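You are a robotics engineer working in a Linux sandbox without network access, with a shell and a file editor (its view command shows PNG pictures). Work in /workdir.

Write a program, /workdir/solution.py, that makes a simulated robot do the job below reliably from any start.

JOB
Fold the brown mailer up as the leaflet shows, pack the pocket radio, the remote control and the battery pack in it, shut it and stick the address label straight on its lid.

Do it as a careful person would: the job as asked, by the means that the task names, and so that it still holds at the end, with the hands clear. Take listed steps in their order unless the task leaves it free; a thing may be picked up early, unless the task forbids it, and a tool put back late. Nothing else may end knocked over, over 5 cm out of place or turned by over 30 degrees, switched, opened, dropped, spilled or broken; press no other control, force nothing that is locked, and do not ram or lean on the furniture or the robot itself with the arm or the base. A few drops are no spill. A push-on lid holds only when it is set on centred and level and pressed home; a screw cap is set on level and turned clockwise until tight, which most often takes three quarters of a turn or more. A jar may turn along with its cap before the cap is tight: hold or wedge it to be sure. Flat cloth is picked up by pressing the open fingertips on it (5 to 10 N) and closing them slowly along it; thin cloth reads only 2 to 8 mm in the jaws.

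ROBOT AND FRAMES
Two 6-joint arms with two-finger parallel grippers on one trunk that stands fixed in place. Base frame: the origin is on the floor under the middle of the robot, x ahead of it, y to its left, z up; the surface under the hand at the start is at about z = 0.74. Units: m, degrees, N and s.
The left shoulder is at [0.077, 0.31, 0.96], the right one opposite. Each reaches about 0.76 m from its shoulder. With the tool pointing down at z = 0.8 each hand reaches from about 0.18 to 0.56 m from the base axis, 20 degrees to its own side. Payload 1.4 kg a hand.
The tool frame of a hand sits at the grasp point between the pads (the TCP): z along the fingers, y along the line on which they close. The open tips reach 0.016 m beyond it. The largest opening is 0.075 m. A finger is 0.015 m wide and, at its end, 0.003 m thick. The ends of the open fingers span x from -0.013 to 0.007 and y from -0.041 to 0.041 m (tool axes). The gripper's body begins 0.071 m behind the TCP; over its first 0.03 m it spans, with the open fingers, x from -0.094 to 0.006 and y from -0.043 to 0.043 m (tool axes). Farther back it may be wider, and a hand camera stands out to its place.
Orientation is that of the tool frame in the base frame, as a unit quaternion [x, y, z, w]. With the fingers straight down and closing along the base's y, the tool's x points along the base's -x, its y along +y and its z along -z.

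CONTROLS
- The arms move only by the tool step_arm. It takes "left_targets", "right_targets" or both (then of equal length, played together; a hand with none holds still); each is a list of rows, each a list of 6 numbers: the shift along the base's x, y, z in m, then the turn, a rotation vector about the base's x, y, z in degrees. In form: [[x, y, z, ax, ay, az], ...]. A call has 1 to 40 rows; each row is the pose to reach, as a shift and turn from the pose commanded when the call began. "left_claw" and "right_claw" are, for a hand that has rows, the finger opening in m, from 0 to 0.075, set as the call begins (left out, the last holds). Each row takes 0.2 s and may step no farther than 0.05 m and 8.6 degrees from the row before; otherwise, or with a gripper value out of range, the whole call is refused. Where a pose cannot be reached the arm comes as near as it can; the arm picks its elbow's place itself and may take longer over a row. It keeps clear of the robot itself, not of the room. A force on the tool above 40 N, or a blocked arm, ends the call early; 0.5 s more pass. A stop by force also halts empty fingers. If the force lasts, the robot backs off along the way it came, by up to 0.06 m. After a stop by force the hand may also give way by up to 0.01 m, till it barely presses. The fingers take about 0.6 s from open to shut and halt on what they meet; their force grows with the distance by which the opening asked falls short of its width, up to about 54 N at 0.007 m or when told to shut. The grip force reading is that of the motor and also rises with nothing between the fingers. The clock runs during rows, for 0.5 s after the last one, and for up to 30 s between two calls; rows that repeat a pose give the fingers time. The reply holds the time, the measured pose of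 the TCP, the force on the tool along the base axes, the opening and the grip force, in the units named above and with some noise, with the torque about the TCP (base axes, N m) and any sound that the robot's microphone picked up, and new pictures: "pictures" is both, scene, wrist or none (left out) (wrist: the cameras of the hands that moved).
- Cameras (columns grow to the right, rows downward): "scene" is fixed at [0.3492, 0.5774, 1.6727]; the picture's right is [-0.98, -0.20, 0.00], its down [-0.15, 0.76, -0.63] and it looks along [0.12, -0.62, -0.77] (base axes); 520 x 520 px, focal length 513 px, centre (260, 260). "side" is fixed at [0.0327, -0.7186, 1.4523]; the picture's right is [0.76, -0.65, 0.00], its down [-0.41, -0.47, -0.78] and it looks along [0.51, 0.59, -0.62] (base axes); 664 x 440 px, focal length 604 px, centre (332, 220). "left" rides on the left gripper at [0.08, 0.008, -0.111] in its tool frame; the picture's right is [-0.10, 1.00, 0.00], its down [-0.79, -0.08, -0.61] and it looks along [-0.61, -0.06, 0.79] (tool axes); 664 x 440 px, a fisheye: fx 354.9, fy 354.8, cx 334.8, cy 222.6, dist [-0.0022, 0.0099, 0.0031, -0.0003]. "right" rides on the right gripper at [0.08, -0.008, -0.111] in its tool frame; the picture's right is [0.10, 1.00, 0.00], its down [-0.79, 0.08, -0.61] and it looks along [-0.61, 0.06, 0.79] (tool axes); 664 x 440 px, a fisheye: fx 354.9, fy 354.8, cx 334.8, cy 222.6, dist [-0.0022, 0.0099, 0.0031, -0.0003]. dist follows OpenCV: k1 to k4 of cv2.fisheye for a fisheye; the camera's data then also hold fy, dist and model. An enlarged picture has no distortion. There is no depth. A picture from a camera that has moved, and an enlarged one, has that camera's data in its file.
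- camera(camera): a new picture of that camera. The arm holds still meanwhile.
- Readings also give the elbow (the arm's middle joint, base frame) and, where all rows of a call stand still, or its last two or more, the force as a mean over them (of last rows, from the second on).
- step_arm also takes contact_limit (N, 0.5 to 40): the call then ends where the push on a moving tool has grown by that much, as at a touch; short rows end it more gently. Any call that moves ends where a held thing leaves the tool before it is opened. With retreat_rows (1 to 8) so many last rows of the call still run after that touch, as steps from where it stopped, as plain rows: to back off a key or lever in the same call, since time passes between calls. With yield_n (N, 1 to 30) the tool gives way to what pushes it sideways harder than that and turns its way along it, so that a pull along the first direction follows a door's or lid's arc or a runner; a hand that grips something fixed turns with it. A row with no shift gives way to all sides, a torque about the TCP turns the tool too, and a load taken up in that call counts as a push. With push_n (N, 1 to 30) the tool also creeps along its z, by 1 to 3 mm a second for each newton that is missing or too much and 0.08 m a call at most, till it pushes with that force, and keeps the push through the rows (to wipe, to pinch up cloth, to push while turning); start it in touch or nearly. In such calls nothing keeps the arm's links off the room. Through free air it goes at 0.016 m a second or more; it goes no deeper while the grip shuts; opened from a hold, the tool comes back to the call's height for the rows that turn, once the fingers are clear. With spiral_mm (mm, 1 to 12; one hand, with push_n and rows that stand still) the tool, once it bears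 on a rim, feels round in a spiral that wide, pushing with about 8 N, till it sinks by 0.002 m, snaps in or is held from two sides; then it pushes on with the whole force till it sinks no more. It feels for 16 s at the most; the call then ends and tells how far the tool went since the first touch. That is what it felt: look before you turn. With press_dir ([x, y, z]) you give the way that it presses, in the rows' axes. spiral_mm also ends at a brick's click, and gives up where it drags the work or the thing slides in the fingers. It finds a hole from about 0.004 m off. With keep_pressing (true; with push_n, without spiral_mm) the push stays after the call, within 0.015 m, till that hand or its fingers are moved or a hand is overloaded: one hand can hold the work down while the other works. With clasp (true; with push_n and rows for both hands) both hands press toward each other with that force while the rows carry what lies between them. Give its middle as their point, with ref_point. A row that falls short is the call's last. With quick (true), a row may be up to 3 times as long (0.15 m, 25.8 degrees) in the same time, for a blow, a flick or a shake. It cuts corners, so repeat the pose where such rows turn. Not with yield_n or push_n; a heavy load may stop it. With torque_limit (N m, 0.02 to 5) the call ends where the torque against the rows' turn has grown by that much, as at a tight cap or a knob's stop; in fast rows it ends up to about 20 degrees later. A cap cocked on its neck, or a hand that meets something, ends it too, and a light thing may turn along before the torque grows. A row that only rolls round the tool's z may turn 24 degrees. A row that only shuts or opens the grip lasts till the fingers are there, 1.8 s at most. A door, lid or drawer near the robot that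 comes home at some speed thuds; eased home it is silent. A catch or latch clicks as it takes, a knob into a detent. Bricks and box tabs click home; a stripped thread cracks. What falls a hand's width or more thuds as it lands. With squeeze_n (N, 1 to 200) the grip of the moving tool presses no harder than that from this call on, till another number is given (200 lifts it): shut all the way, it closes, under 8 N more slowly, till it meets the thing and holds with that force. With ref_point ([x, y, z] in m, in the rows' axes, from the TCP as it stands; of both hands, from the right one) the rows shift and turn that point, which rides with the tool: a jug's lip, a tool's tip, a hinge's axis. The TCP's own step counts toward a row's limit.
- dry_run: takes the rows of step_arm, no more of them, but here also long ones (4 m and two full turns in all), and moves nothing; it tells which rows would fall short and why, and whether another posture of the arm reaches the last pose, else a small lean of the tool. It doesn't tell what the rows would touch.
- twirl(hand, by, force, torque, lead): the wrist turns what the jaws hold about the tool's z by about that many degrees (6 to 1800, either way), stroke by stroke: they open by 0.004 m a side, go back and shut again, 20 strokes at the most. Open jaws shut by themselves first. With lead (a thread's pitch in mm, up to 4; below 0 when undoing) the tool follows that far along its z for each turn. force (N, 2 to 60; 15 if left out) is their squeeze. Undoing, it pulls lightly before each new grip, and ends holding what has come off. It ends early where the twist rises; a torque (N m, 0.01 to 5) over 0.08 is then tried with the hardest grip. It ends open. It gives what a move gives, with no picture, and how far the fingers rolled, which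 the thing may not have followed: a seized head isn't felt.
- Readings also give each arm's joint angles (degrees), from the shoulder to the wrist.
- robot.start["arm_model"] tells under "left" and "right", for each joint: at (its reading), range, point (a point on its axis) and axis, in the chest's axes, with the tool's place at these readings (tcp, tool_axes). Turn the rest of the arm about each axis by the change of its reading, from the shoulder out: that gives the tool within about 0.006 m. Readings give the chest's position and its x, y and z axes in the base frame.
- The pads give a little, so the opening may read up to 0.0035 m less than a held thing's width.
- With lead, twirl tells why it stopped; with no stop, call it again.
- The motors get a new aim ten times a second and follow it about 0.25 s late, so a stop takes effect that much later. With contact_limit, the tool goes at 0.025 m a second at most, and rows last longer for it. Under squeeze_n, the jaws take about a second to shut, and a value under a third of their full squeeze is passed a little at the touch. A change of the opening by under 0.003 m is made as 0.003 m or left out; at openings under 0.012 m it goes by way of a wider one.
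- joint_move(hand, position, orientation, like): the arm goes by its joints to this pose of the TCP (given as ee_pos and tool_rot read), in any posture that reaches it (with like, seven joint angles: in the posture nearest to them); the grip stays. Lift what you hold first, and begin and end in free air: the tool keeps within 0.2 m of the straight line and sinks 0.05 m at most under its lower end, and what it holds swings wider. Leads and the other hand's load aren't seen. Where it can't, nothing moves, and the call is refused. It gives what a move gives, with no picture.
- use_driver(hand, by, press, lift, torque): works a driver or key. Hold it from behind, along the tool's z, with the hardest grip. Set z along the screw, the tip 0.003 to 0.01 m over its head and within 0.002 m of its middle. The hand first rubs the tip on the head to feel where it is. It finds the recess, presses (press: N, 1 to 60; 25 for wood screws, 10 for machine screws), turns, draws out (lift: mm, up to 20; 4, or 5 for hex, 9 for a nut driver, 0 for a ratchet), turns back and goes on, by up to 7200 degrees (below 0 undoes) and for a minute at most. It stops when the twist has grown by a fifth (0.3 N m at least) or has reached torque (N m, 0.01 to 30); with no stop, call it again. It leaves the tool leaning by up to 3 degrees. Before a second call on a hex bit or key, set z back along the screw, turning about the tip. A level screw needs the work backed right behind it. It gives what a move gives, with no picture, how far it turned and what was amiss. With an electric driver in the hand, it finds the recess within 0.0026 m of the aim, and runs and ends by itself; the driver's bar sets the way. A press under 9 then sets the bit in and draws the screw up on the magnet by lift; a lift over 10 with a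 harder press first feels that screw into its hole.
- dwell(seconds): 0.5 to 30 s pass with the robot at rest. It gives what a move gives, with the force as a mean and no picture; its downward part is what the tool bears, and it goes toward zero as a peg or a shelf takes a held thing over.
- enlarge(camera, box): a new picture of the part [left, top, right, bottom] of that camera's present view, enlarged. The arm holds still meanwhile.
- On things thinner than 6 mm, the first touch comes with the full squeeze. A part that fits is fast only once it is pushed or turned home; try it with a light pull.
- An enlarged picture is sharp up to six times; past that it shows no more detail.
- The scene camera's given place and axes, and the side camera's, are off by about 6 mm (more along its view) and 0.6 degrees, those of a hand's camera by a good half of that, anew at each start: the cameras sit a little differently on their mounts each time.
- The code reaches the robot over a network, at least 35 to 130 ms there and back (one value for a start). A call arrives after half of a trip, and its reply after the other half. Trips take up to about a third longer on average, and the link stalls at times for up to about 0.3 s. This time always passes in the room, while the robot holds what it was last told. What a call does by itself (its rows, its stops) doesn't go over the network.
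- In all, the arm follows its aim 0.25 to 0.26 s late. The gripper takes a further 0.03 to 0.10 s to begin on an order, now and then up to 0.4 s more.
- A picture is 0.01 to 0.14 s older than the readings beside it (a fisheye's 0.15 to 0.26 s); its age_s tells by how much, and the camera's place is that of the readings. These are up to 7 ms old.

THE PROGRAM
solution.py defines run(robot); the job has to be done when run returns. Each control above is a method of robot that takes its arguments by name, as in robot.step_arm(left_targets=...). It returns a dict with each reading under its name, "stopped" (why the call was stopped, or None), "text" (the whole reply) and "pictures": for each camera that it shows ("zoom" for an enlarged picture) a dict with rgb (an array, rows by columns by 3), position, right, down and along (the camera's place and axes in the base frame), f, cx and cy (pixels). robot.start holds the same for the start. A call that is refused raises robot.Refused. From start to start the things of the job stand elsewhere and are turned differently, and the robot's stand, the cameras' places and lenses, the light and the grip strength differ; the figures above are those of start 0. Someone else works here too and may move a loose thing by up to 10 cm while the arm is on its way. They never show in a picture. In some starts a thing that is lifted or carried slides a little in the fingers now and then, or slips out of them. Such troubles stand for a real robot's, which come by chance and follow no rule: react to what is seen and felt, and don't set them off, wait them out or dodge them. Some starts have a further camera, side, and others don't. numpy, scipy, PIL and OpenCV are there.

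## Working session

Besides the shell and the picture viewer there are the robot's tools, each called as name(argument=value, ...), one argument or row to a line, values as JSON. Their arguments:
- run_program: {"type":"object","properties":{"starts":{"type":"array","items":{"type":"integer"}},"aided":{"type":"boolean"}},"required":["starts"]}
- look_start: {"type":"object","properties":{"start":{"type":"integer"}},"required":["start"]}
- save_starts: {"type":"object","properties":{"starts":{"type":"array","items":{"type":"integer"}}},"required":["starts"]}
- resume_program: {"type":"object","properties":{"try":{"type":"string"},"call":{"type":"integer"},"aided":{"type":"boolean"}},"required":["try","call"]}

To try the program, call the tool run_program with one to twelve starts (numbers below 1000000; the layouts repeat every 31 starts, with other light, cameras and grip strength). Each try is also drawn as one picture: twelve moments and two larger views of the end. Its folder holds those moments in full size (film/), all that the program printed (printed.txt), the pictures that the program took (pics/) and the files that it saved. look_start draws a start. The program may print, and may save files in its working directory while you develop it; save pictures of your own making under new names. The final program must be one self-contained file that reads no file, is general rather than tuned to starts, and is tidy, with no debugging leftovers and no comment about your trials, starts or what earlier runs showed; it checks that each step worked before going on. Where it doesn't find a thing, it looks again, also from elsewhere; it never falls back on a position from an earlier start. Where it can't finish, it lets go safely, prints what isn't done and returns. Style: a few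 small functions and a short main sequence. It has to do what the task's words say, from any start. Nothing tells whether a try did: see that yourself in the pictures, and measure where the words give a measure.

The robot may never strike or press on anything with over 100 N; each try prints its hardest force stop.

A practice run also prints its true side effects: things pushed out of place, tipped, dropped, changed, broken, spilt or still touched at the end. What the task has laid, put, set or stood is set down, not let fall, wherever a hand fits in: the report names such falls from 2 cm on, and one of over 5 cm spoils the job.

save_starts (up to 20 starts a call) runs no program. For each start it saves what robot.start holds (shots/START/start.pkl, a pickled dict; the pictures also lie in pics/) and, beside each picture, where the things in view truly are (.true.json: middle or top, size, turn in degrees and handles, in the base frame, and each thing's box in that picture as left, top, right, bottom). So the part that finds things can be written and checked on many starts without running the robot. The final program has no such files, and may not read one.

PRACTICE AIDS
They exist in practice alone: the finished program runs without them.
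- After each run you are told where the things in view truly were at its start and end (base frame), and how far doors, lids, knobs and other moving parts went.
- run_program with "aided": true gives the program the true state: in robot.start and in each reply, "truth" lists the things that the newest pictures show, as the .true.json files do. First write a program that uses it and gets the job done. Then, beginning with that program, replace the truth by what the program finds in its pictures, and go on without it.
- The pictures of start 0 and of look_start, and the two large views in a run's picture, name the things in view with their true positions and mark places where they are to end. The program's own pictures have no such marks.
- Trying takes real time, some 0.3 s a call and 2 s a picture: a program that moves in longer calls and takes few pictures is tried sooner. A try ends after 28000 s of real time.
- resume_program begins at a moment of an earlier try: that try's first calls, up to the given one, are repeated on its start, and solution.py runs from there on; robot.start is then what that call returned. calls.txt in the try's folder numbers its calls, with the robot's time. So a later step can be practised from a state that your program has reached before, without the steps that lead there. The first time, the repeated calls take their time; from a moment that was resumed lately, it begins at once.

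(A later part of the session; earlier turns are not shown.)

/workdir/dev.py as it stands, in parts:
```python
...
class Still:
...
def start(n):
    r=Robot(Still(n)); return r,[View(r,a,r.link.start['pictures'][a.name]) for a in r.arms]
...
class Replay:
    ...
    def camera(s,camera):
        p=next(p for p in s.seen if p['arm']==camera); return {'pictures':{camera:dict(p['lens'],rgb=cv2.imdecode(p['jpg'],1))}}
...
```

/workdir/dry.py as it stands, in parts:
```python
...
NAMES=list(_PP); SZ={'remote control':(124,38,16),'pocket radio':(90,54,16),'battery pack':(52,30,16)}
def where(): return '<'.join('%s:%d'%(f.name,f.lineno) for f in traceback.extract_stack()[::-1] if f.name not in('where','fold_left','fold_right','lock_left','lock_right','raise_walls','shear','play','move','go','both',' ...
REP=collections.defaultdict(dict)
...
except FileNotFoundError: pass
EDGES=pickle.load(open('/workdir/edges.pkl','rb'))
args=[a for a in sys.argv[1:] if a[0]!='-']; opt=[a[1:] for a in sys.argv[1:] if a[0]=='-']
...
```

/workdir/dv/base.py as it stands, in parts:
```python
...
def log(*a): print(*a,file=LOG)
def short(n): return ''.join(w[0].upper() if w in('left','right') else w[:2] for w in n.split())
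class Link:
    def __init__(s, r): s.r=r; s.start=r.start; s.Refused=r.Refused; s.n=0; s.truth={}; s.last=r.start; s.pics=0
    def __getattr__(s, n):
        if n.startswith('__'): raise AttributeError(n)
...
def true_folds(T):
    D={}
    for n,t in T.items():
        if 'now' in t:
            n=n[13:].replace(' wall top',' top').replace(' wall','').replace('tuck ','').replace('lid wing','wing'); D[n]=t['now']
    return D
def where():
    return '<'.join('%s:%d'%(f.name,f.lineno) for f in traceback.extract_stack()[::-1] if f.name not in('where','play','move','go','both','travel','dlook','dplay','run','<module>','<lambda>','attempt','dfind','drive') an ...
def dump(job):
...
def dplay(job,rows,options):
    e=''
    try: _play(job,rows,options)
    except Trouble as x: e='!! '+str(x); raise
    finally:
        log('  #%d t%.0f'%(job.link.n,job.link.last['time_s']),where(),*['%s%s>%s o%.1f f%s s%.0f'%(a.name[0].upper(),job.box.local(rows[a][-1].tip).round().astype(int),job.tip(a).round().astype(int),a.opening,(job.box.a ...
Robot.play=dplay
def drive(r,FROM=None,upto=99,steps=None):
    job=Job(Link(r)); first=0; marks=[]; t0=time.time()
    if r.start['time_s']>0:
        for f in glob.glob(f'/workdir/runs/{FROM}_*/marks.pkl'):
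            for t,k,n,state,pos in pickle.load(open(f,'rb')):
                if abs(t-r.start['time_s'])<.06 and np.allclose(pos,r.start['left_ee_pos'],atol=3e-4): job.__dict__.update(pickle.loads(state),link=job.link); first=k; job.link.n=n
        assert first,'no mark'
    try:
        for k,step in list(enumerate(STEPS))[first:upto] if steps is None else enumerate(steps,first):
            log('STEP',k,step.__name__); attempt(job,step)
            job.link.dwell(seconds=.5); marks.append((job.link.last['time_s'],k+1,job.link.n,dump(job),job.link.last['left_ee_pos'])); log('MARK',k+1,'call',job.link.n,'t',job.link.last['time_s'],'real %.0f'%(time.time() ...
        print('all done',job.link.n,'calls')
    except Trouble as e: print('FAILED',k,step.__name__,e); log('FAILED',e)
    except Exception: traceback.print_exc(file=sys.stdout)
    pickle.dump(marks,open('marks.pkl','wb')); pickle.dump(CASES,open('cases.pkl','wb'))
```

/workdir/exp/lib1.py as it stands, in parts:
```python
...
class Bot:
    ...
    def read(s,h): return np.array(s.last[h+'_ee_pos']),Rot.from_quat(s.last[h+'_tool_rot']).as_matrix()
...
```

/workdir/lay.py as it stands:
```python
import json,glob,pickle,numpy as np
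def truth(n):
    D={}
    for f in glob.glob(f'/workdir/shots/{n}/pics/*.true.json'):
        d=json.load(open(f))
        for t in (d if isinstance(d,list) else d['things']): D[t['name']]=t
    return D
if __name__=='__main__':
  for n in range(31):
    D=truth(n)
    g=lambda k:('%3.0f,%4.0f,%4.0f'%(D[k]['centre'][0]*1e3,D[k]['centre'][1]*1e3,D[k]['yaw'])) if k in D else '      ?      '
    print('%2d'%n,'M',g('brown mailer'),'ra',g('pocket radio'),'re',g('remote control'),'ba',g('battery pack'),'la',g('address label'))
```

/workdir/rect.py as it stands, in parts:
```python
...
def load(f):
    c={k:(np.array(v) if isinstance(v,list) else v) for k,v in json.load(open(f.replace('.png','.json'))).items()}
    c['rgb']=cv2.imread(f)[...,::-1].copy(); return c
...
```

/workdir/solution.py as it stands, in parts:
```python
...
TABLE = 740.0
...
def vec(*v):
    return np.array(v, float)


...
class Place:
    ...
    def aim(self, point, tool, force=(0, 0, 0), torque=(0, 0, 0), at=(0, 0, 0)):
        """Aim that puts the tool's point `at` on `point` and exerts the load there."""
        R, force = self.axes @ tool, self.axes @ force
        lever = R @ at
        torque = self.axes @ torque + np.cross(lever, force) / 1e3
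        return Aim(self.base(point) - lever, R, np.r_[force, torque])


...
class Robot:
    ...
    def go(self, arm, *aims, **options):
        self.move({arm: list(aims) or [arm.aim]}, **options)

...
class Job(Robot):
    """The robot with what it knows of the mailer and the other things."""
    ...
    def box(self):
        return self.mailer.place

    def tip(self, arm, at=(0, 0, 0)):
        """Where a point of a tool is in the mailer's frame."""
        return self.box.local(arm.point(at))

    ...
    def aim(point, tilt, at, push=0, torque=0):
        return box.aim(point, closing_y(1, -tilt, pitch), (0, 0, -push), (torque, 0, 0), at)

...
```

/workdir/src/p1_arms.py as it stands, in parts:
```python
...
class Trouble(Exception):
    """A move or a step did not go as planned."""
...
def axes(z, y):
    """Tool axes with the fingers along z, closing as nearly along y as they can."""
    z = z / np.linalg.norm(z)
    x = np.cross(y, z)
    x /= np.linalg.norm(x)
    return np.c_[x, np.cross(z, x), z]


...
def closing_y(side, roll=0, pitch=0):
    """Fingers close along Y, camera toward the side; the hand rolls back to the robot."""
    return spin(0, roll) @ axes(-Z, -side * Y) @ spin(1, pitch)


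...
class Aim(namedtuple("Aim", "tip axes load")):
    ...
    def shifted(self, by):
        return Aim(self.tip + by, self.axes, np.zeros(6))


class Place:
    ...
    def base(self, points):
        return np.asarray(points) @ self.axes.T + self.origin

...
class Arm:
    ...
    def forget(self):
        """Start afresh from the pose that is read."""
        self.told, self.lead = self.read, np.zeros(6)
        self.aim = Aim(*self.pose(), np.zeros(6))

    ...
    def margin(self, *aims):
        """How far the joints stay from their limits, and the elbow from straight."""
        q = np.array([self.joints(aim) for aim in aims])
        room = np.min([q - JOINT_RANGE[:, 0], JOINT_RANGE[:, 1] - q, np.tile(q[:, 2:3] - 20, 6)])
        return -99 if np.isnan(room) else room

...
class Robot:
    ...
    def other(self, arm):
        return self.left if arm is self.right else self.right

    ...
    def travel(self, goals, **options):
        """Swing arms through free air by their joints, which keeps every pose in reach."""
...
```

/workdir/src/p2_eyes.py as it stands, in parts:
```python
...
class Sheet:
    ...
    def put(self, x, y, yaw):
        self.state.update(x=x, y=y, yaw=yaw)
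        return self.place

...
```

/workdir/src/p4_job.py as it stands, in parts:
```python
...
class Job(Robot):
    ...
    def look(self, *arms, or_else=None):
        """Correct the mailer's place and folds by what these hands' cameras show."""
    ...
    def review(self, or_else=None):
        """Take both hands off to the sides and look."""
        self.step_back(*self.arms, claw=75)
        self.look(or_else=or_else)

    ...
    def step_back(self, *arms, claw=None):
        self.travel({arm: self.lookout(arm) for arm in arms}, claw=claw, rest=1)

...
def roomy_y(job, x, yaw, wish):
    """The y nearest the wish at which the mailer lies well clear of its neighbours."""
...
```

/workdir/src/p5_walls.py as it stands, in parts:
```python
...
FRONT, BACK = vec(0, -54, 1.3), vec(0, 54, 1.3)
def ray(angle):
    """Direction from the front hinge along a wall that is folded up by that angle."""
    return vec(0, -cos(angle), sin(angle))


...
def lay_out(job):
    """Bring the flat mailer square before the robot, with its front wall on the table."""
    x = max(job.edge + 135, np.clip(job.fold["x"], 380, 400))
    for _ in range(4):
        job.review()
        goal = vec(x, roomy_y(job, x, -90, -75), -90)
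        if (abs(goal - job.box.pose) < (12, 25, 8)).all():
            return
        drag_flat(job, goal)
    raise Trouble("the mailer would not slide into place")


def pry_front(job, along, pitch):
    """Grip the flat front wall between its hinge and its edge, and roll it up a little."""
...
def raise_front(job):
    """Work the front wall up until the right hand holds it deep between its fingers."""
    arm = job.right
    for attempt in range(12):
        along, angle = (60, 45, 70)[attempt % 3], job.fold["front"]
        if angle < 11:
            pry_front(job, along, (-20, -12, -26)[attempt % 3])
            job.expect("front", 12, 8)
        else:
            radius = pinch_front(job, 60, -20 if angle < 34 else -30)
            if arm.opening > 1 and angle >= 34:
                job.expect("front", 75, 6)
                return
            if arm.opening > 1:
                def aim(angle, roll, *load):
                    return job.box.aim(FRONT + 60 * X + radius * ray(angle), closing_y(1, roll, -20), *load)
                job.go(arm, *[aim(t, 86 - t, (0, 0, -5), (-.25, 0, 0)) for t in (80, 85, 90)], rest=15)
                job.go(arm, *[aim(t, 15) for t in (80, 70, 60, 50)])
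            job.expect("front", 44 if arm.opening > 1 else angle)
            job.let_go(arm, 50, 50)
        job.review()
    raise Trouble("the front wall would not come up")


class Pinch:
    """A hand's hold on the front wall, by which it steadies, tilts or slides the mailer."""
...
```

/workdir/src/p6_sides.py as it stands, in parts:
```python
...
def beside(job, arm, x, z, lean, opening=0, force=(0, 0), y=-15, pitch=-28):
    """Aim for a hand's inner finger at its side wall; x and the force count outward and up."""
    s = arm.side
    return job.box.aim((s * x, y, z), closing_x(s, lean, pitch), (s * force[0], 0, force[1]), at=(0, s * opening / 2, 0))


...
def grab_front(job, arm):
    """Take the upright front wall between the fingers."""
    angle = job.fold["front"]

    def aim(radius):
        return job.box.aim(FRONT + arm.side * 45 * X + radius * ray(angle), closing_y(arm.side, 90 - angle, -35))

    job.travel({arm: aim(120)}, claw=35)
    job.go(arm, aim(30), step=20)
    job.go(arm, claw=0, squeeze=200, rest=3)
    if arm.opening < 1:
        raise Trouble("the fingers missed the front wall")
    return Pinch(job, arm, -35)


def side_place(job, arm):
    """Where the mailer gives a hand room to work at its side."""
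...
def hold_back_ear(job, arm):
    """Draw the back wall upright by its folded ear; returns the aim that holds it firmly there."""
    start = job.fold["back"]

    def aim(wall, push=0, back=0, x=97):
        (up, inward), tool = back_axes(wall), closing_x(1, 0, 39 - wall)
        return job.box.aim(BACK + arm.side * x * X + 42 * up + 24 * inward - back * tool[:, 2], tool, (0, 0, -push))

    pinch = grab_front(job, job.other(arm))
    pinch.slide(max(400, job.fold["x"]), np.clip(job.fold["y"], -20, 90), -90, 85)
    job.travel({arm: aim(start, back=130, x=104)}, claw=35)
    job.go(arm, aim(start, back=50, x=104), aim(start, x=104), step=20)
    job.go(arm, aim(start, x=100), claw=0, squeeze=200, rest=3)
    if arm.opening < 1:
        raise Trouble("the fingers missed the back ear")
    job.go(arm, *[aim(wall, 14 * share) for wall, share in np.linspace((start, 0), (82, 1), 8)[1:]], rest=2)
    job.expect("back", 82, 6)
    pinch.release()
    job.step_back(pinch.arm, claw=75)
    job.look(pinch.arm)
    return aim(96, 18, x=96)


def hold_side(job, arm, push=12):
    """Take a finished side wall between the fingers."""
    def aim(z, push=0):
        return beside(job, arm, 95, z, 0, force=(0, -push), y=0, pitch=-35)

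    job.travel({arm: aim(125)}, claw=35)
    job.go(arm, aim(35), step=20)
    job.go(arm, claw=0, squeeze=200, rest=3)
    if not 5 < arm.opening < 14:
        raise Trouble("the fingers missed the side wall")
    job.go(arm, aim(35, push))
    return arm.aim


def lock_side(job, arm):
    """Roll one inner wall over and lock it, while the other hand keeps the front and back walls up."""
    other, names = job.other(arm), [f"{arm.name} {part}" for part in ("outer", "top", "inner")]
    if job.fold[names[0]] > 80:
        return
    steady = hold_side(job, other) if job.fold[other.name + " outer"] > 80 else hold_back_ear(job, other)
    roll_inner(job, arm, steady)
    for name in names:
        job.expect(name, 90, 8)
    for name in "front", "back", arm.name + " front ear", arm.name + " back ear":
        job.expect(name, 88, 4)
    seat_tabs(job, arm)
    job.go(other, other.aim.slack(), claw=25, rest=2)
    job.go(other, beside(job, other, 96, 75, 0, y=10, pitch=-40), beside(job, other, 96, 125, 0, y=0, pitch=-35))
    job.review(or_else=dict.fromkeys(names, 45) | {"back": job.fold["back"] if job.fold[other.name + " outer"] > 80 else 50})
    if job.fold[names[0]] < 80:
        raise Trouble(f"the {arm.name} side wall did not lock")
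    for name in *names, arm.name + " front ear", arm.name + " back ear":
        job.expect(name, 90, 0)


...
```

```bash
cd /workdir; cat > t.py <<'E'
from dev import *
job=Job(Still(20)); arm=job.right
for x in (440,465,485):
  for y,yaw in ((-75,-90),(-20,-90),(-75,-100),(-75,-80),(-20,-80)):
    job.mailer.put(x,y,yaw); o=[]
    for along in (60,20):
      for pitch in (-12,-20,-26,-32):
        o.append(round(arm.margin(*[job.box.aim((along,-49.5+dy,z),closing_y(1,-t,pitch),at=(0,-31,0)) for t,dy,z in ((38,0,0),(38,-10,25),(-2,0,70),(-2,0,0))])))
    print(x,y,yaw,o)
print(pickle.load(open('edges.pkl','rb')))
E
python3 t.py; grep -n "pry_front\|LOOK" runs/111_start14/log.txt | cut -c1-200 | sed -n 1,40p
```

```text
440 -75 -90 [2, 6, 9, 12, -1, 6, 10, 14]
440 -20 -90 [-2, 5, 10, 15, -10, 3, 10, 16]
440 -75 -100 [10, 16, 21, 26, 7, 15, 22, 28]
440 -75 -80 [-5, -3, -2, 0, -7, -3, 0, 2]
440 -20 -80 [-14, -7, -3, 0, -99, -11, -4, 1]
465 -75 -90 [-6, -1, 3, 6, -12, -3, 3, 7]
465 -20 -90 [-99, -4, 2, 8, -99, -99, 0, 8]
465 -75 -100 [3, 10, 15, 20, -2, 9, 15, 22]
465 -75 -80 [-17, -13, -11, -9, -99, -15, -10, -7]
465 -20 -80 [-99, -99, -99, -12, -99, -99, -99, -14]
485 -75 -90 [-99, -9, -4, 0, -99, -99, -6, 0]
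485 -20 -90 [-99, -99, -8, 0, -99, -99, -99, -2]
485 -75 -100 [-4, 5, 10, 16, -99, 1, 10, 17]
485 -75 -80 [-99, -99, -99, -99, -99, -99, -99, -99]
485 -20 -80 [-99, -99, -99, -99, -99, -99, -99, -99]
{0: np.float64(300.0), 1: np.float64(190.0), 2: np.float64(284.0), 3: np.float64(244.0), 4: np.float64(200.0), 5: np.float64(276.0), 6: np.float64(288.0), 7: np.float64(240.0), 8: np.float64(250.0), 9: np.float64(238.0), 10: 306.0, 11: np.float64(280.0), 12: np.float64(188.0), 13: np.float64(264.0), 14: np.float64(238.0), 15: np.float64(244.0), 16: np.float64(190.0), 17: np.float64(352.0), 18: np.float64(204.0), 19: np.float64(196.0), 20: np.float64(346.0), 21: np.float64(246.0), 22: np.float64(202.0), 23: np.float64(194.0), 24: np.float64(196.0), 25: np.float64(268.0), 26: np.float64(198.0), 27: np.float64(190.0), 28: np.float64(190.0), 29: np.float64(254.0), 30: np.float64(260.0)}
24:LOOK 2 #41 lay_out:840<drive:1109 m0.95 0.2s [376.5 -82.8 -82.5] > [377.4 -83.1 -82.4] err [ 1.4 -2.1 -0.4] 
32:LOOK 3 #50 lay_out:840<drive:1109 m0.95 0.2s [ 381.  -103.1  -90. ] > [379.2 -91.  -83.8] err [ 1.2 -2.   0.2] 
40:LOOK 4 #59 lay_out:840<drive:1109 m0.95 0.2s [ 381. -101.  -90.] > [380.3 -92.  -84.2] err [ 2.3 -2.  -0.2] 
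43:  #61 t80 pry_front:856<raise_front:904<drive:1109 R[ 60 -87  69]>[ 60 -87  69] o75.0 f[ 0  1 -1] s2  
44:  #62 t81 pry_front:857<raise_front:904<drive:1109 R[ 60 -87  15]>[ 61 -88  15] o75.0 f[ 0  0 -2] s2  
45:  #63 t82 pry_front:858<raise_front:904<drive:1109 R[ 60 -87   1]>[ 60 -88   5] o74.8 f[-2  2 -8] s10  
46:  #64 t83 pry_front:860<raise_front:904<drive:1109 R[ 60 -87   5]>[ 62 -89   4] o75.0 f[  0   0 -19] s17  
47:  #65 t85 pry_front:861<raise_front:904<drive:1109 R[ 60 -85   5]>[ 61 -89   4] o72.0 f[  0   1 -20] s19  
48:  #66 t87 pry_front:866<raise_front:904<drive:1109 R[ 61 -89  11]>[ 61 -91  11] o69.7 f[  0  -4 -18] s20  
49:  #67 t90 pry_front:866<raise_front:904<drive:1109 R[ 61 -83  26]>[ 62 -80  21] o53.8 f[  0  -3 -17] s14  
50:  #68 t92 pry_front:868<raise_front:904<drive:1109 R[ 61 -83  26]>[ 60 -88  31] o74.8 f[ 0  1 -4] s4  
51:  #69 t94 pry_front:869<raise_front:904<drive:1109 R[ 61 -99  82]>[ 62 -98  82] o74.8 f[ 0  0 -1] s2  
53:LOOK 5 #72 raise_front:919<drive:1109 m0.95 0.2s [380.3 -92.  -84.2] > [378.  -92.7 -84.4] err [ 2.  -2.7 -0.4] fr=12>3(?)~1
54:  #73 t101 pry_front:856<raise_front:904<drive:1109 R[ 45 -87  69]>[ 46 -88  68] o74.8 f[0 0 1] s4  
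55:  #74 t102 pry_front:857<raise_front:904<drive:1109 R[ 45 -87  15]>[ 45 -87  15] o74.8 f[ 0  0 -2] s2  
56:  #75 t103 pry_front:858<raise_front:904<drive:1109 R[ 45 -87   1]>[ 46 -88   4] o74.8 f[-1  2 -7] s7  
57:  #76 t104 pry_front:860<raise_front:904<drive:1109 R[ 45 -87   4]>[ 46 -90   3] o74.8 f[  0   0 -18] s18  
58:  #77 t106 pry_front:861<raise_front:904<drive:1109 R[ 45 -85   4]>[ 46 -90   3] o71.7 f[  0   0 -20] s19  
59:  #78 t108 pry_front:866<raise_front:904<drive:1109 R[ 45 -89  10]>[ 45 -91  10] o69.4 f[ -1  -4 -19] s22  
60:  #79 t112 pry_front:866<raise_front:904<drive:1109 R[ 45 -83  25]>[ 46 -83  21] o53.5 f[  0  -3 -16] s15  
61:  #80 t114 pry_front:868<raise_front:904<drive:1109 R[ 45 -83  25]>[ 45 -90  31] o74.5 f[ 0  1 -4] s1  
62:  #81 t115 pry_front:869<raise_front:904<drive:1109 R[ 45 -99  81]>[ 45 -98  82] o74.5 f[ 0  0 -1] s4  
64:LOOK 6 #84 raise_front:919<drive:1109 m0.95 0.2s [378.  -92.7 -84.4] > [375.6 -93.4 -85.2] err [ 1.6 -1.4 -0.2] fr=12>3(?)~1
65:  #85 t122 pry_front:856<raise_front:904<drive:1109 R[ 70 -87  69]>[ 71 -88  68] o74.5 f[0 0 0] s1  
66:  #86 t123 pry_front:857<raise_front:904<drive:1109 R[ 70 -87  15]>[ 71 -88  14] o74.5 f[0 0 0] s3  
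67:  #87 t124 pry_front:858<raise_front:904<drive:1109 R[ 70 -87   1]>[ 70 -90   5] o74.5 f[-3  2 -9] s13  
68:  #88 t126 pry_front:860<raise_front:904<drive:1109 R[ 70 -87   5]>[ 72 -91   5] o74.5 f[  0   0 -19] s16  
69:  #89 t127 pry_front:861<raise_front:904<drive:1109 R[ 70 -85   5]>[ 72 -90   4] o70.8 f[  0   0 -19] s23  
70:  #90 t130 pry_front:866<raise_front:904<drive:1109 R[ 72 -90  11]>[ 72 -91  11] o68.9 f[  0  -4 -17] s21  
71:  #91 t133 pry_front:866<raise_front:904<drive:1109 R[ 72 -83  26]>[ 73 -83  22] o53.2 f[  0  -3 -17] s14  
72:  #92 t135 pry_front:868<raise_front:904<drive:1109 R[ 72 -83  26]>[ 71 -90  32] o75.0 f[ 0  1 -4] s2  
73:  #93 t136 pry_front:869<raise_front:904<drive:1109 R[ 72 -99  82]>[ 72 -99  83] o75.0 f[ 0  0 -2] s3  
75:LOOK 7 #96 raise_front:919<drive:1109 m0.95 0.2s [375.6 -93.4 -85.2] > [373.1 -95.  -85.8] err [ 2.1 -2.  -0.8] fr=12>5(?)~2
76:  #97 t143 pry_front:856<raise_front:904<drive:1109 R[ 60 -87  69]>[ 61 -86  68] o75.0 f[0 0 0] s3  
77:  #98 t144 pry_front:857<raise_front:904<drive:1109 R[ 60 -87  15]>[ 61 -89  14] o75.0 f[ 0  0 -1] s2  
78:  #99 t146 pry_front:858<raise_front:904<drive:1109 R[ 60 -87   1]>[ 61 -89   5] o74.8 f[-2  2 -8] s11  
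79:  #100 t147 pry_front:860<raise_front:904<drive:1109 R[ 60 -87   5]>[ 62 -90   4] o74.8 f[  0   0 -19] s17  
80:  #101 t148 pry_front:861<raise_front:904<drive:1109 R[ 60 -85   5]>[ 62 -90   4] o70.8 f[  0   0 -20] s23  
81:  #102 t151 pry_front:866<raise_front:904<drive:1109 R[ 62 -89  11]>[ 62 -91  11] o68.6 f[  0  -3 -19] s22  
82:  #103 t154 pry_front:866<raise_front:904<drive:1109 R[ 62 -83  25]>[ 63 -83  25] o63.0 f[  0  -3 -18] s16  
```

```bash
cd /workdir; python3 - <<'E'
p=open('src/p5_walls.py').read()
p=p.replace('''    x = max(job.edge + 135, np.clip(job.fold["x"], 380, 400))
    for _ in range(4):
        job.review()
        goal = vec(x, roomy_y(job, x, -90, -75), -90)
        if (abs(goal - job.box.pose) < (12, 25, 8)).all():''','''    turn = np.interp(job.edge, (260, 350), (0, 14))
    x = max(job.edge + 135 + turn / 2, np.clip(job.fold["x"], 380, 400))
    for _ in range(4):
        job.review()
        goal = vec(x, roomy_y(job, x, -90 - turn, -75), -90 - turn)
        if (abs(goal - job.box.pose) < (10, 25, 8 - turn / 4)).all():''')
p=p.replace("pry_front(job, along, (-20, -12, -26)[attempt % 3])","pry_front(job, along, (-20, -14, -26)[attempt % 3] - max(0, job.fold[\"x\"] - 430) / 7)")
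open('src/p5_walls.py','w').write(p)
p=open('src/p6_sides.py').read()
p=p.replace('''        return job.box.aim(FRONT + arm.side * 45 * X + radius * ray(angle), closing_y(arm.side, 90 - angle, -35))''','''        return job.box.aim(FRONT + arm.side * 55 * X + radius * ray(angle), closing_y(arm.side, 90 - angle, -26))''')
p=p.replace("job.go(arm, aim(30), step=20)\n    job.go(arm, claw=0, squeeze=200, rest=3)\n    if arm.opening < 1:\n        raise Trouble(\"the fingers missed the front wall\")\n    return Pinch(job, arm, -35)","job.go(arm, aim(33), step=20)\n    job.go(arm, claw=0, squeeze=200, rest=3)\n    if arm.opening < 1:\n        raise Trouble(\"the fingers missed the front wall\")\n    return Pinch(job, arm, -26)")
p=p.replace('np.clip(job.fold["y"], -20, 90), -90, 85)','np.clip(job.fold["y"], -20, 50), -90, 85)')
a=p.index('def hold_side'); b=p.index('def lock_side')
p=p[:a]+'''def hold_side(job, arm, place=None):
    """Take a finished side wall between the fingers, slide the mailer to a place and bear down."""
    def aim(z, push=0):
        return beside(job, arm, 95, z, 0, force=(0, -push), y=-5, pitch=-45)

    job.travel({arm: aim(125)}, claw=35)
    job.go(arm, aim(35), step=20)
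    job.go(arm, claw=0, squeeze=200, rest=3)
    if not 5 < arm.opening < 14:
        raise Trouble("the fingers missed the side wall")
    job.mailer.put(*place)
    job.go(arm, aim(35), step=15, turn=4)
    job.go(arm, aim(35, 12), rest=1)
    return arm.aim


'''+p[b:]
p=p.replace('''    steady = hold_side(job, other) if job.fold[other.name + " outer"] > 80 else hold_back_ear(job, other)
''','''    second = job.fold[other.name + " outer"] > 80
    steady = hold_side(job, other, side_place(job, arm)) if second else hold_back_ear(job, other)
    job.look(arm if second else arm)
''')
p=p.replace('''    job.look(pinch.arm)
    return aim(96, 18, x=96)''','''    job.look(pinch.arm)
    return aim(96, 18, x=96)''')
p=p.replace('''    job.look(arm if second else arm)
''','''    if second:
        job.step_back(arm, claw=75)
        job.look(arm)
''')
p=p.replace('''{"back": job.fold["back"] if job.fold[other.name + " outer"] > 80 else 50}''','''{"back": 88 if second else 50}''')
p=p.replace("def hold_side(job, arm, place=None):","def hold_side(job, arm, place):")
open('src/p6_sides.py','w').write(p)
E
sed -i "s/'fold_left','fold_right','lock_left','lock_right',/'fold_left','fold_right',/" dry.py
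./dr | cut -c1-200
```

```text
calls 267 rows 1620
calls 269 rows 1622
fold_back_ear:66<fold_side:116 lhand:left front ear n31 0:1 2:1 | rhand:right front ear n31 0:1 2:1 | lhand:pack n1 30:11
fold_back_ear:68<fold_side:116 lhand:left front ear n31 0:2 2:2 | rhand:right front ear n31 0:1 2:1
fold_front_ear:84<fold_side:116 LR n31 0:38 2:38
fold_front_ear:85<fold_side:116 LR n31 0:38 2:38
release:162<hold_back_ear:187<lock_side:215<lock_left:243 LR n31 8:23 16:23
roll_inner:141<lock_side:219<lock_left:243 lhand:left inner n31 0:2 2:2
roll_inner:142<lock_side:219<lock_left:243 lhand:left inner n31 0:3 2:3
seat_tabs:160<lock_side:224<lock_left:243 LR n14 4:37 6:37
roll_inner:141<lock_side:219<lock_right:247 rhand:right inner n31 0:1 2:1
roll_inner:142<lock_side:219<lock_right:247 rhand:right inner n31 0:3 2:3
seat_tabs:160<lock_side:224<lock_right:247 LR n31 25:21 22:22
seat_tabs:161<lock_side:224<lock_right:247 LR n31 22:24 25:24
seat_tabs:165<lock_side:224<lock_right:247 LR n31 22:25 25:25
seat_tabs:166<lock_side:224<lock_right:247 LR n27 22:32 25:32
seat_tabs:161<lock_side:224<lock_left:243 LR n4 4:40 6:40
slide:148<raise_back:178 rhand:shoulder n2 6:134 18:134
steady:154<slide:150<raise_back:178 rhand:shoulder n2 6:134 18:134
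fold_side card:radio n1 6:4
lock_left card:radio n1 6:4
raise_outer:97<fold_side:116 lhand:radio n10 8:9 14:9 | lhand:control n1 26:10 | rhand:feeder n1 19:12
raise_outer:98<fold_side:116 lhand:radio n10 14:11 28:11
hold_back_ear:188<lock_side:215<lock_left:243 LR n8 8:39 16:39
lock_side:227<lock_right:247 rhand:flap n2 26:8 19:8
fold_back_ear:65<fold_side:116 lhand:pack n1 30:6
```

```bash
cd /workdir; cat > src/p9_main.py <<'E'


# ---------------------------------------------------------------- the main sequence

def withdraw(job):
    """Open both hands a little and draw them back and up, clear of the mailer."""
    for arm in job.arms:
        for back, up in (0, 0), (25, 10), (20, 0), (0, 45), (0, 45), (0, 45):
            try:
                arm.forget()
                if arm.aim.tip[2] < TABLE + 150:
                    job.go(arm, arm.aim.shifted(up * Z - back * arm.aim.axes[:, 2]),
                           claw=None if back or up else arm.opening + 20, step=15, rest=1)
            except Trouble:
                continue


def attempt(job, step):
    """Do a step; after trouble let go, look afresh and go on with what is left of it."""
    for tries_left in 3, 2, 1, 0:
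        try:
            if tries_left < 3 and job.edge:
                job.loose = {name: 25 for name in job.loose}
                job.review()
            return step(job)
        except Trouble as trouble:
            print(f"{step.__name__}: {trouble}")
            withdraw(job)
            if not tries_left:
                raise


STEPS = [survey, raise_walls, fold_left, fold_right, lock_left, lock_right]


def run(robot):
    job = Job(robot)
    for done, step in enumerate(STEPS):
        try:
            attempt(job, step)
        except Trouble:
            print("not done:", ", ".join(step.__name__ for step in STEPS[done:]))
            return
    print("the mailer is folded, packed, shut and labelled")
E
python3 - <<'E'
p=open('/workdir/dv/base.py').read()
p=p.replace('''job.link.last.get('heard') or '',e)
''','''job.link.last.get('heard') or '',e)
        if WATCH&{f.name for f in traceback.extract_stack()}: watch(job)
WATCH=set()
def watch(job):
    job.link.truth={}; last=job.link.last; job.link.camera(camera='scene'); job.link.last=last
    T=job.link.truth; F=true_folds(T); m=T.get('brown mailer')
    log('    W',' '.join('%s=%.0f'%(short(n),v) for n,v in F.items() if abs(v)>2.5 and (n in job.loose or abs(v-job.fold.get(n,0))>8)),(job.box.pose-vec(m['centre'][0]*1e3,m['centre'][1]*1e3,m['yaw'])).round() if m else '')
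''')
p=p.replace("not in('where','play',","not in('where','step_back','review','fold_left','fold_right','lock_left','lock_right','raise_walls','shear','play',")
p=p.replace("def short(n): return ''.join(w[0].upper() if w in('left','right') else w[:2] for w in n.split())","""def short(n): return ''.join(w[0].upper() if w in('left','right') else w[:2] for w in n.split())
_print=print
def print(*a,**k):
    _print(*a,**k); log('PRINT',*a)""")
open('/workdir/dv/base.py','w').write(p)
E
cat > lg <<'E'
#!/bin/bash
# ./lg RUN_startN [from-call to-call] : overview (STEP/LOOK/PRINT) or the moves between two calls
f=$(ls -d /workdir/runs/$1*|head -1)/log.txt
if [ -z "$2" ]; then grep -v '^  ' $f | sed 's/<drive:[0-9]*//; s/ [0-9.]*s \[/ [/; s/  */ /g; s/\[ /[/g; s/ \]/]/g; s/~[0-9]*//g' | cut -c1-${W:-210}; grep '!!' $f | cut -c1-200
else awk -v a=$2 -v b=$3 '/^  #/{n=substr($1,2)+0} n>=a&&n<=b' $f | sed 's/<[a-z_]*:[0-9]*//g; s/  */ /g; s/\[ /[/g; s/ \]/]/g' | cut -c1-${W:-170}; fi
E
chmod +x lg
./b all
```

```text
1472 solution.py
```

run_program(
  starts=[14,0],
  aided=true,
)

```text
start 14: the program ran to its end; ended at 0 s after 0 calls; force stops 0; side effects: none; picture: runs/112_start14/film.png
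truly, at the start (base frame, m): brown mailer middle [0.376, -0.081, 0.741], turned -82.0 degrees; pocket radio middle [0.334, 0.216, 0.748], turned -82.0 degrees; brown mailer inside top [0.38, -0.08, 0.743], turned -82.0 degrees; remote control middle [0.462, 0.275, 0.748], turned -116.0 degrees; battery pack middle [0.545, 0.192, 0.748], turned -96.0 degrees; address label middle [0.449, -0.428, 0.815], turned -71.0 degrees; brown mailer front wall middle [0.289, -0.093, 0.741], turned to 0.0 degrees (shut 90.0, open 0.0); brown mailer right front ear middle [0.306, -0.21, 0.741], turned to -0.0 degrees (shut 90.0, open 0.0); brown mailer right outer wall middle [0.393, -0.212, 0.741], turned to -0.0 degrees (shut 90.0, open 0.0); brown mailer left front ear middle [0.274, 0.025, 0.741], turned to -0.0 degrees (shut 90.0, open 0.0); brown mailer right wall top middle [0.398, -0.249, 0.741], turned to 0.0 degrees (shut 90.0, open 0.0); brown mailer back wall middle [0.463, -0.069, 0.741], turned to -0.0 degrees (shut 90.0, open 0.0); brown mailer left outer wall middle [0.358, 0.05, 0.741], turned to -0.0 degrees (shut 90.0, open 0.0); brown mailer right back ear middle [0.477, -0.187, 0.741], turned to 0.0 degrees (shut 90.0, open 0.0); brown mailer right inner wall middle [0.403, -0.286, 0.741], turned to 0.0 degrees (shut 90.0, open 0.0); brown mailer left wall top middle [0.353, 0.087, 0.741], turned to 0.0 degrees (shut 90.0, open 0.0)
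truly, at the end (base frame, m): brown mailer middle [0.376, -0.081, 0.741], turned -82.0 degrees; pocket radio middle [0.334, 0.216, 0.748], turned -82.0 degrees; brown mailer inside top [0.38, -0.08, 0.743], turned -82.0 degrees; remote control middle [0.462, 0.275, 0.748], turned -116.0 degrees; battery pack middle [0.545, 0.192, 0.748], turned -96.0 degrees; address label middle [0.449, -0.428, 0.815], turned -71.0 degrees; brown mailer front wall middle [0.289, -0.093, 0.741], turned to 0.0 degrees (shut 90.0, open 0.0); brown mailer right front ear middle [0.306, -0.21, 0.741], turned to -0.0 degrees (shut 90.0, open 0.0); brown mailer right outer wall middle [0.393, -0.212, 0.741], turned to -0.0 degrees (shut 90.0, open 0.0); brown mailer left front ear middle [0.274, 0.025, 0.741], turned to -0.0 degrees (shut 90.0, open 0.0); brown mailer right wall top middle [0.398, -0.249, 0.741], turned to 0.0 degrees (shut 90.0, open 0.0); brown mailer back wall middle [0.463, -0.069, 0.741], turned to -0.0 degrees (shut 90.0, open 0.0); brown mailer left outer wall middle [0.358, 0.05, 0.741], turned to -0.0 degrees (shut 90.0, open 0.0); brown mailer right back ear middle [0.477, -0.187, 0.741], turned to 0.0 degrees (shut 90.0, open 0.0); brown mailer right inner wall middle [0.403, -0.286, 0.741], turned to 0.0 degrees (shut 90.0, open 0.0); brown mailer left wall top middle [0.353, 0.087, 0.741], turned to 0.0 degrees (shut 90.0, open 0.0)
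truly, parts that move: brown mailer front wall turns from 90 (shut) to 0 (open) degrees: 0 at the start, 0 to 0 on the way, 0 at the end; brown mailer right front ear turns from 90 (shut) to 0 (open) degrees: -0 at the start, -0 to -0 on the way, -0 at the end; brown mailer right outer wall turns from 90 (shut) to 0 (open) degrees: -0 at the start, -0 to -0 on the way, -0 at the end; brown mailer left front ear turns from 90 (shut) to 0 (open) degrees: -0 at the start, -0 to -0 on the way, -0 at the end; brown mailer right wall top turns from 90 (shut) to 0 (open) degrees: 0 at the start, 0 to 0 on the way, 0 at the end; brown mailer back wall turns from 90 (shut) to 0 (open) degrees: -0 at the start, -0 to -0 on the way, -0 at the end; brown mailer left outer wall turns from 90 (shut) to 0 (open) degrees: -0 at the start, -0 to -0 on the way, -0 at the end; brown mailer right back ear turns from 90 (shut) to 0 (open) degrees: 0 at the start, 0 to 0 on the way, 0 at the end
 print
    _print(*a,**k); log('PRINT',*a)
                    ~~~^^^^^^^^^^^^
  File "solution.py", line 1395, in log
    def log(*a): print(*a,file=LOG)
                 ~~~~~^^^^^^^^^^^^^
  File "solution.py", line 1399, in print
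    _print(*a,**k); log('PRINT',*a)
                    ~~~^^^^^^^^^^^^
  File "solution.py", line 1395, in log
    def log(*a): print(*a,file=LOG)
                 ~~~~~^^^^^^^^^^^^^
  File "solution.py", line 1399, in print
    _print(*a,**k); log('PRINT',*a)
                    ~~~^^^^^^^^^^^^
  File "solution.py", line 1395, in log
    def log(*a): print(*a,file=LOG)
                 ~~~~~^^^^^^^^^^^^^
  File "solution.py", line 1399, in print
    _print(*a,**k); log('PRINT',*a)
                    ~~~^^^^^^^^^^^^
  File "solution.py", line 1395, in log
    def log(*a): print(*a,file=LOG)
                 ~~~~~^^^^^^^^^^^^^
  File "solution.py", line 1399, in print
    _print(*a,**k); log('PRINT',*a)
                    ~~~^^^^^^^^^^^^
  File "solution.py", line 1395, in log
    def log(*a): print(*a,file=LOG)
                 ~~~~~^^^^^^^^^^^^^
  File "solution.py", line 1399, in print
    _print(*a,**k); log('PRINT',*a)
                    ~~~^^^^^^^^^^^^
  File "solution.py", line 1395, in log
    def log(*a): print(*a,file=LOG)
                 ~~~~~^^^^^^^^^^^^^
  File "solution.py", line 1399, in print
    _print(*a,**k); log('PRINT',*a)
                    ~~~^^^^^^^^^^^^
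  File "solution.py", line 1395, in log
    def log(*a): print(*a,file=LOG)
                 ~~~~~^^^^^^^^^^^^^
  File "solution.py", line 1399, in print
    _print(*a,**k); log('PRINT',*a)
                    ~~~^^^^^^^^^^^^
  File "solution.py", line 1395, in log
    def log(*a): print(*a,file=LOG)
                 ~~~~~^^^^^^^^^^^^^
  File "solution.py", line 1399, in print
    _print(*a,**k); log('PRINT',*a)
                    ~~~^^^^^^^^^^^^
  File "solution.py", line 1395, in log
    def log(*a): print(*a,file=LOG)
                 ~~~~~^^^^^^^^^^^^^
  File "solution.py", line 1399, in print
    _print(*a,**k); log('PRINT',*a)
                    ~~~^^^^^^^^^^^^
  File "solution.py", line 1395, in log
    def log(*a): print(*a,file=LOG)
                 ~~~~~^^^^^^^^^^^^^
  File "solution.py", line 1399, in print
    _print(*a,**k); log('PRINT',*a)
                    ~~~^^^^^^^^^^^^
  File "solution.py", line 1395, in log
    def log(*a): print(*a,file=LOG)
                 ~~~~~^^^^^^^^^^^^^
RecursionError: maximum recursion depth exceeded

start 0: the program ran to its end; ended at 0 s after 0 calls; force stops 0; side effects: none; picture: runs/112_start0/film.png
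truly, at the start (base frame, m): brown mailer middle [0.453, -0.14, 0.741], turned -129.0 degrees; pocket radio middle [0.407, 0.209, 0.748], turned -94.0 degrees; brown mailer inside top [0.456, -0.143, 0.743], turned -129.0 degrees; remote control middle [0.486, 0.251, 0.748], turned -89.0 degrees; battery pack middle [0.594, 0.232, 0.748], turned -75.0 degrees; address label middle [0.534, -0.466, 0.815], turned -98.0 degrees; brown mailer right front ear middle [0.311, -0.179, 0.741], turned to -0.0 degrees (shut 90.0, open 0.0); brown mailer right outer wall middle [0.37, -0.244, 0.741], turned to -0.0 degrees (shut 90.0, open 0.0); brown mailer right wall top middle [0.346, -0.273, 0.741], turned to -0.0 degrees (shut 90.0, open 0.0); brown mailer front wall middle [0.384, -0.085, 0.741], turned to 0.0 degrees (shut 90.0, open 0.0); brown mailer right inner wall middle [0.323, -0.301, 0.741], turned to 0.0 degrees (shut 90.0, open 0.0); brown mailer right back ear middle [0.446, -0.287, 0.741], turned to 0.0 degrees (shut 90.0, open 0.0); brown mailer back wall middle [0.521, -0.195, 0.741], turned to -0.0 degrees (shut 90.0, open 0.0); brown mailer left front ear middle [0.459, 0.007, 0.741], turned to -0.0 degrees (shut 90.0, open 0.0); brown mailer left outer wall middle [0.535, -0.037, 0.741], turned to -0.0 degrees (shut 90.0, open 0.0); brown mailer right lid wing middle [0.518, -0.337, 0.741], turned to 0.0 degrees (shut 90.0, open 0.0)
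truly, at the end (base frame, m): brown mailer middle [0.453, -0.14, 0.741], turned -129.0 degrees; pocket radio middle [0.407, 0.209, 0.748], turned -94.0 degrees; brown mailer inside top [0.456, -0.143, 0.743], turned -129.0 degrees; remote control middle [0.486, 0.251, 0.748], turned -89.0 degrees; battery pack middle [0.594, 0.232, 0.748], turned -75.0 degrees; address label middle [0.534, -0.466, 0.815], turned -98.0 degrees; brown mailer right front ear middle [0.311, -0.179, 0.741], turned to -0.0 degrees (shut 90.0, open 0.0); brown mailer right outer wall middle [0.37, -0.244, 0.741], turned to -0.0 degrees (shut 90.0, open 0.0); brown mailer right wall top middle [0.346, -0.273, 0.741], turned to -0.0 degrees (shut 90.0, open 0.0); brown mailer front wall middle [0.384, -0.085, 0.741], turned to 0.0 degrees (shut 90.0, open 0.0); brown mailer right inner wall middle [0.323, -0.301, 0.741], turned to 0.0 degrees (shut 90.0, open 0.0); brown mailer right back ear middle [0.446, -0.287, 0.741], turned to 0.0 degrees (shut 90.0, open 0.0); brown mailer back wall middle [0.521, -0.195, 0.741], turned to -0.0 degrees (shut 90.0, open 0.0); brown mailer left front ear middle [0.459, 0.007, 0.741], turned to -0.0 degrees (shut 90.0, open 0.0); brown mailer left outer wall middle [0.535, -0.037, 0.741], turned to -0.0 degrees (shut 90.0, open 0.0); brown mailer right lid wing middle [0.518, -0.337, 0.741], turned to 0.0 degrees (shut 90.0, open 0.0)
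truly, parts that move: brown mailer right front ear turns from 90 (shut) to 0 (open) degrees: -0 at the start, -0 to -0 on the way, -0 at the end; brown mailer right outer wall turns from 90 (shut) to 0 (open) degrees: -0 at the start, -0 to -0 on the way, -0 at the end; brown mailer right wall top turns from 90 (shut) to 0 (open) degrees: -0 at the start, -0 to -0 on the way, -0 at the end; brown mailer front wall turns from 90 (shut) to 0 (open) degrees: 0 at the start, 0 to 0 on the way, 0 at the end; brown mailer right inner wall turns from 90 (shut) to 0 (open) degrees: 0 at the start, 0 to 0 on the way, 0 at the end; brown mailer right back ear turns from 90 (shut) to 0 (open) degrees: 0 at the start, 0 to 0 on the way, 0 at the end; brown mailer back wall turns from 90 (shut) to 0 (open) degrees: -0 at the start, -0 to -0 on the way, -0 at the end; brown mailer left front ear turns from 90 (shut) to 0 (open) degrees: -0 at the start, -0 to -0 on the way, -0 at the end
 print
    _print(*a,**k); log('PRINT',*a)
                    ~~~^^^^^^^^^^^^
  File "solution.py", line 1395, in log
    def log(*a): print(*a,file=LOG)
                 ~~~~~^^^^^^^^^^^^^
  File "solution.py", line 1399, in print
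    _print(*a,**k); log('PRINT',*a)
                    ~~~^^^^^^^^^^^^
  File "solution.py", line 1395, in log
    def log(*a): print(*a,file=LOG)
                 ~~~~~^^^^^^^^^^^^^
  File "solution.py", line 1399, in print
    _print(*a,**k); log('PRINT',*a)
                    ~~~^^^^^^^^^^^^
  File "solution.py", line 1395, in log
    def log(*a): print(*a,file=LOG)
                 ~~~~~^^^^^^^^^^^^^
  File "solution.py", line 1399, in print
    _print(*a,**k); log('PRINT',*a)
                    ~~~^^^^^^^^^^^^
  File "solution.py", line 1395, in log
    def log(*a): print(*a,file=LOG)
                 ~~~~~^^^^^^^^^^^^^
  File "solution.py", line 1399, in print
    _print(*a,**k); log('PRINT',*a)
                    ~~~^^^^^^^^^^^^
  File "solution.py", line 1395, in log
    def log(*a): print(*a,file=LOG)
                 ~~~~~^^^^^^^^^^^^^
  File "solution.py", line 1399, in print
    _print(*a,**k); log('PRINT',*a)
                    ~~~^^^^^^^^^^^^
  File "solution.py", line 1395, in log
    def log(*a): print(*a,file=LOG)
                 ~~~~~^^^^^^^^^^^^^
  File "solution.py", line 1399, in print
    _print(*a,**k); log('PRINT',*a)
                    ~~~^^^^^^^^^^^^
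  File "solution.py", line 1395, in log
    def log(*a): print(*a,file=LOG)
                 ~~~~~^^^^^^^^^^^^^
  File "solution.py", line 1399, in print
    _print(*a,**k); log('PRINT',*a)
                    ~~~^^^^^^^^^^^^
  File "solution.py", line 1395, in log
    def log(*a): print(*a,file=LOG)
                 ~~~~~^^^^^^^^^^^^^
  File "solution.py", line 1399, in print
    _print(*a,**k); log('PRINT',*a)
                    ~~~^^^^^^^^^^^^
  File "solution.py", line 1395, in log
    def log(*a): print(*a,file=LOG)
                 ~~~~~^^^^^^^^^^^^^
  File "solution.py", line 1399, in print
    _print(*a,**k); log('PRINT',*a)
                    ~~~^^^^^^^^^^^^
  File "solution.py", line 1395, in log
    def log(*a): print(*a,file=LOG)
                 ~~~~~^^^^^^^^^^^^^
  File "solution.py", line 1399, in print
    _print(*a,**k); log('PRINT',*a)
                    ~~~^^^^^^^^^^^^
  File "solution.py", line 1395, in log
    def log(*a): print(*a,file=LOG)
                 ~~~~~^^^^^^^^^^^^^
RecursionError: maximum recursion depth exceeded
```

```bash
cd /workdir; sed -i 's/^def log(\*a): print(\*a,file=LOG)/_print=print\ndef log(*a): _print(*a,file=LOG)/' dv/base.py; python3 - <<'E'
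p=open('/workdir/dv/base.py').read()
p=p.replace("""_print=print
def print(*a,**k):""","""def print(*a,**k):""")
p=p.replace("except Exception: traceback.print_exc(file=sys.stdout)","except Exception: _print(traceback.format_exc()[-900:]); log(traceback.format_exc())")
open('/workdir/dv/base.py','w').write(p)
E
cat > smoke.py <<'E'
"""run solution.py against a robot that only echoes its commands, to catch slips before a real run"""
import os,pickle,sys,numpy as np
from scipy.spatial.transform import Rotation as Ro
os.makedirs('/tmp/smoke',exist_ok=True); src=open('/workdir/solution.py').read(); os.chdir('/tmp/smoke')
class R:
    Refused=KeyError; start=pickle.load(open('/workdir/shots/14/start.pkl','rb')); n=0
    def step_arm(s,**k):
        s.n+=1
        if s.n>3: raise SystemExit('smoke ok')
        return dict(s.start,stopped=None)
    def camera(s,camera): return s.start
G={'__name__':'solution'}; exec(compile(src,'solution.py','exec'),G); G['run'](R())
E
./b all; python3 smoke.py
```

```text
1472 solution.pysmoke ok
```

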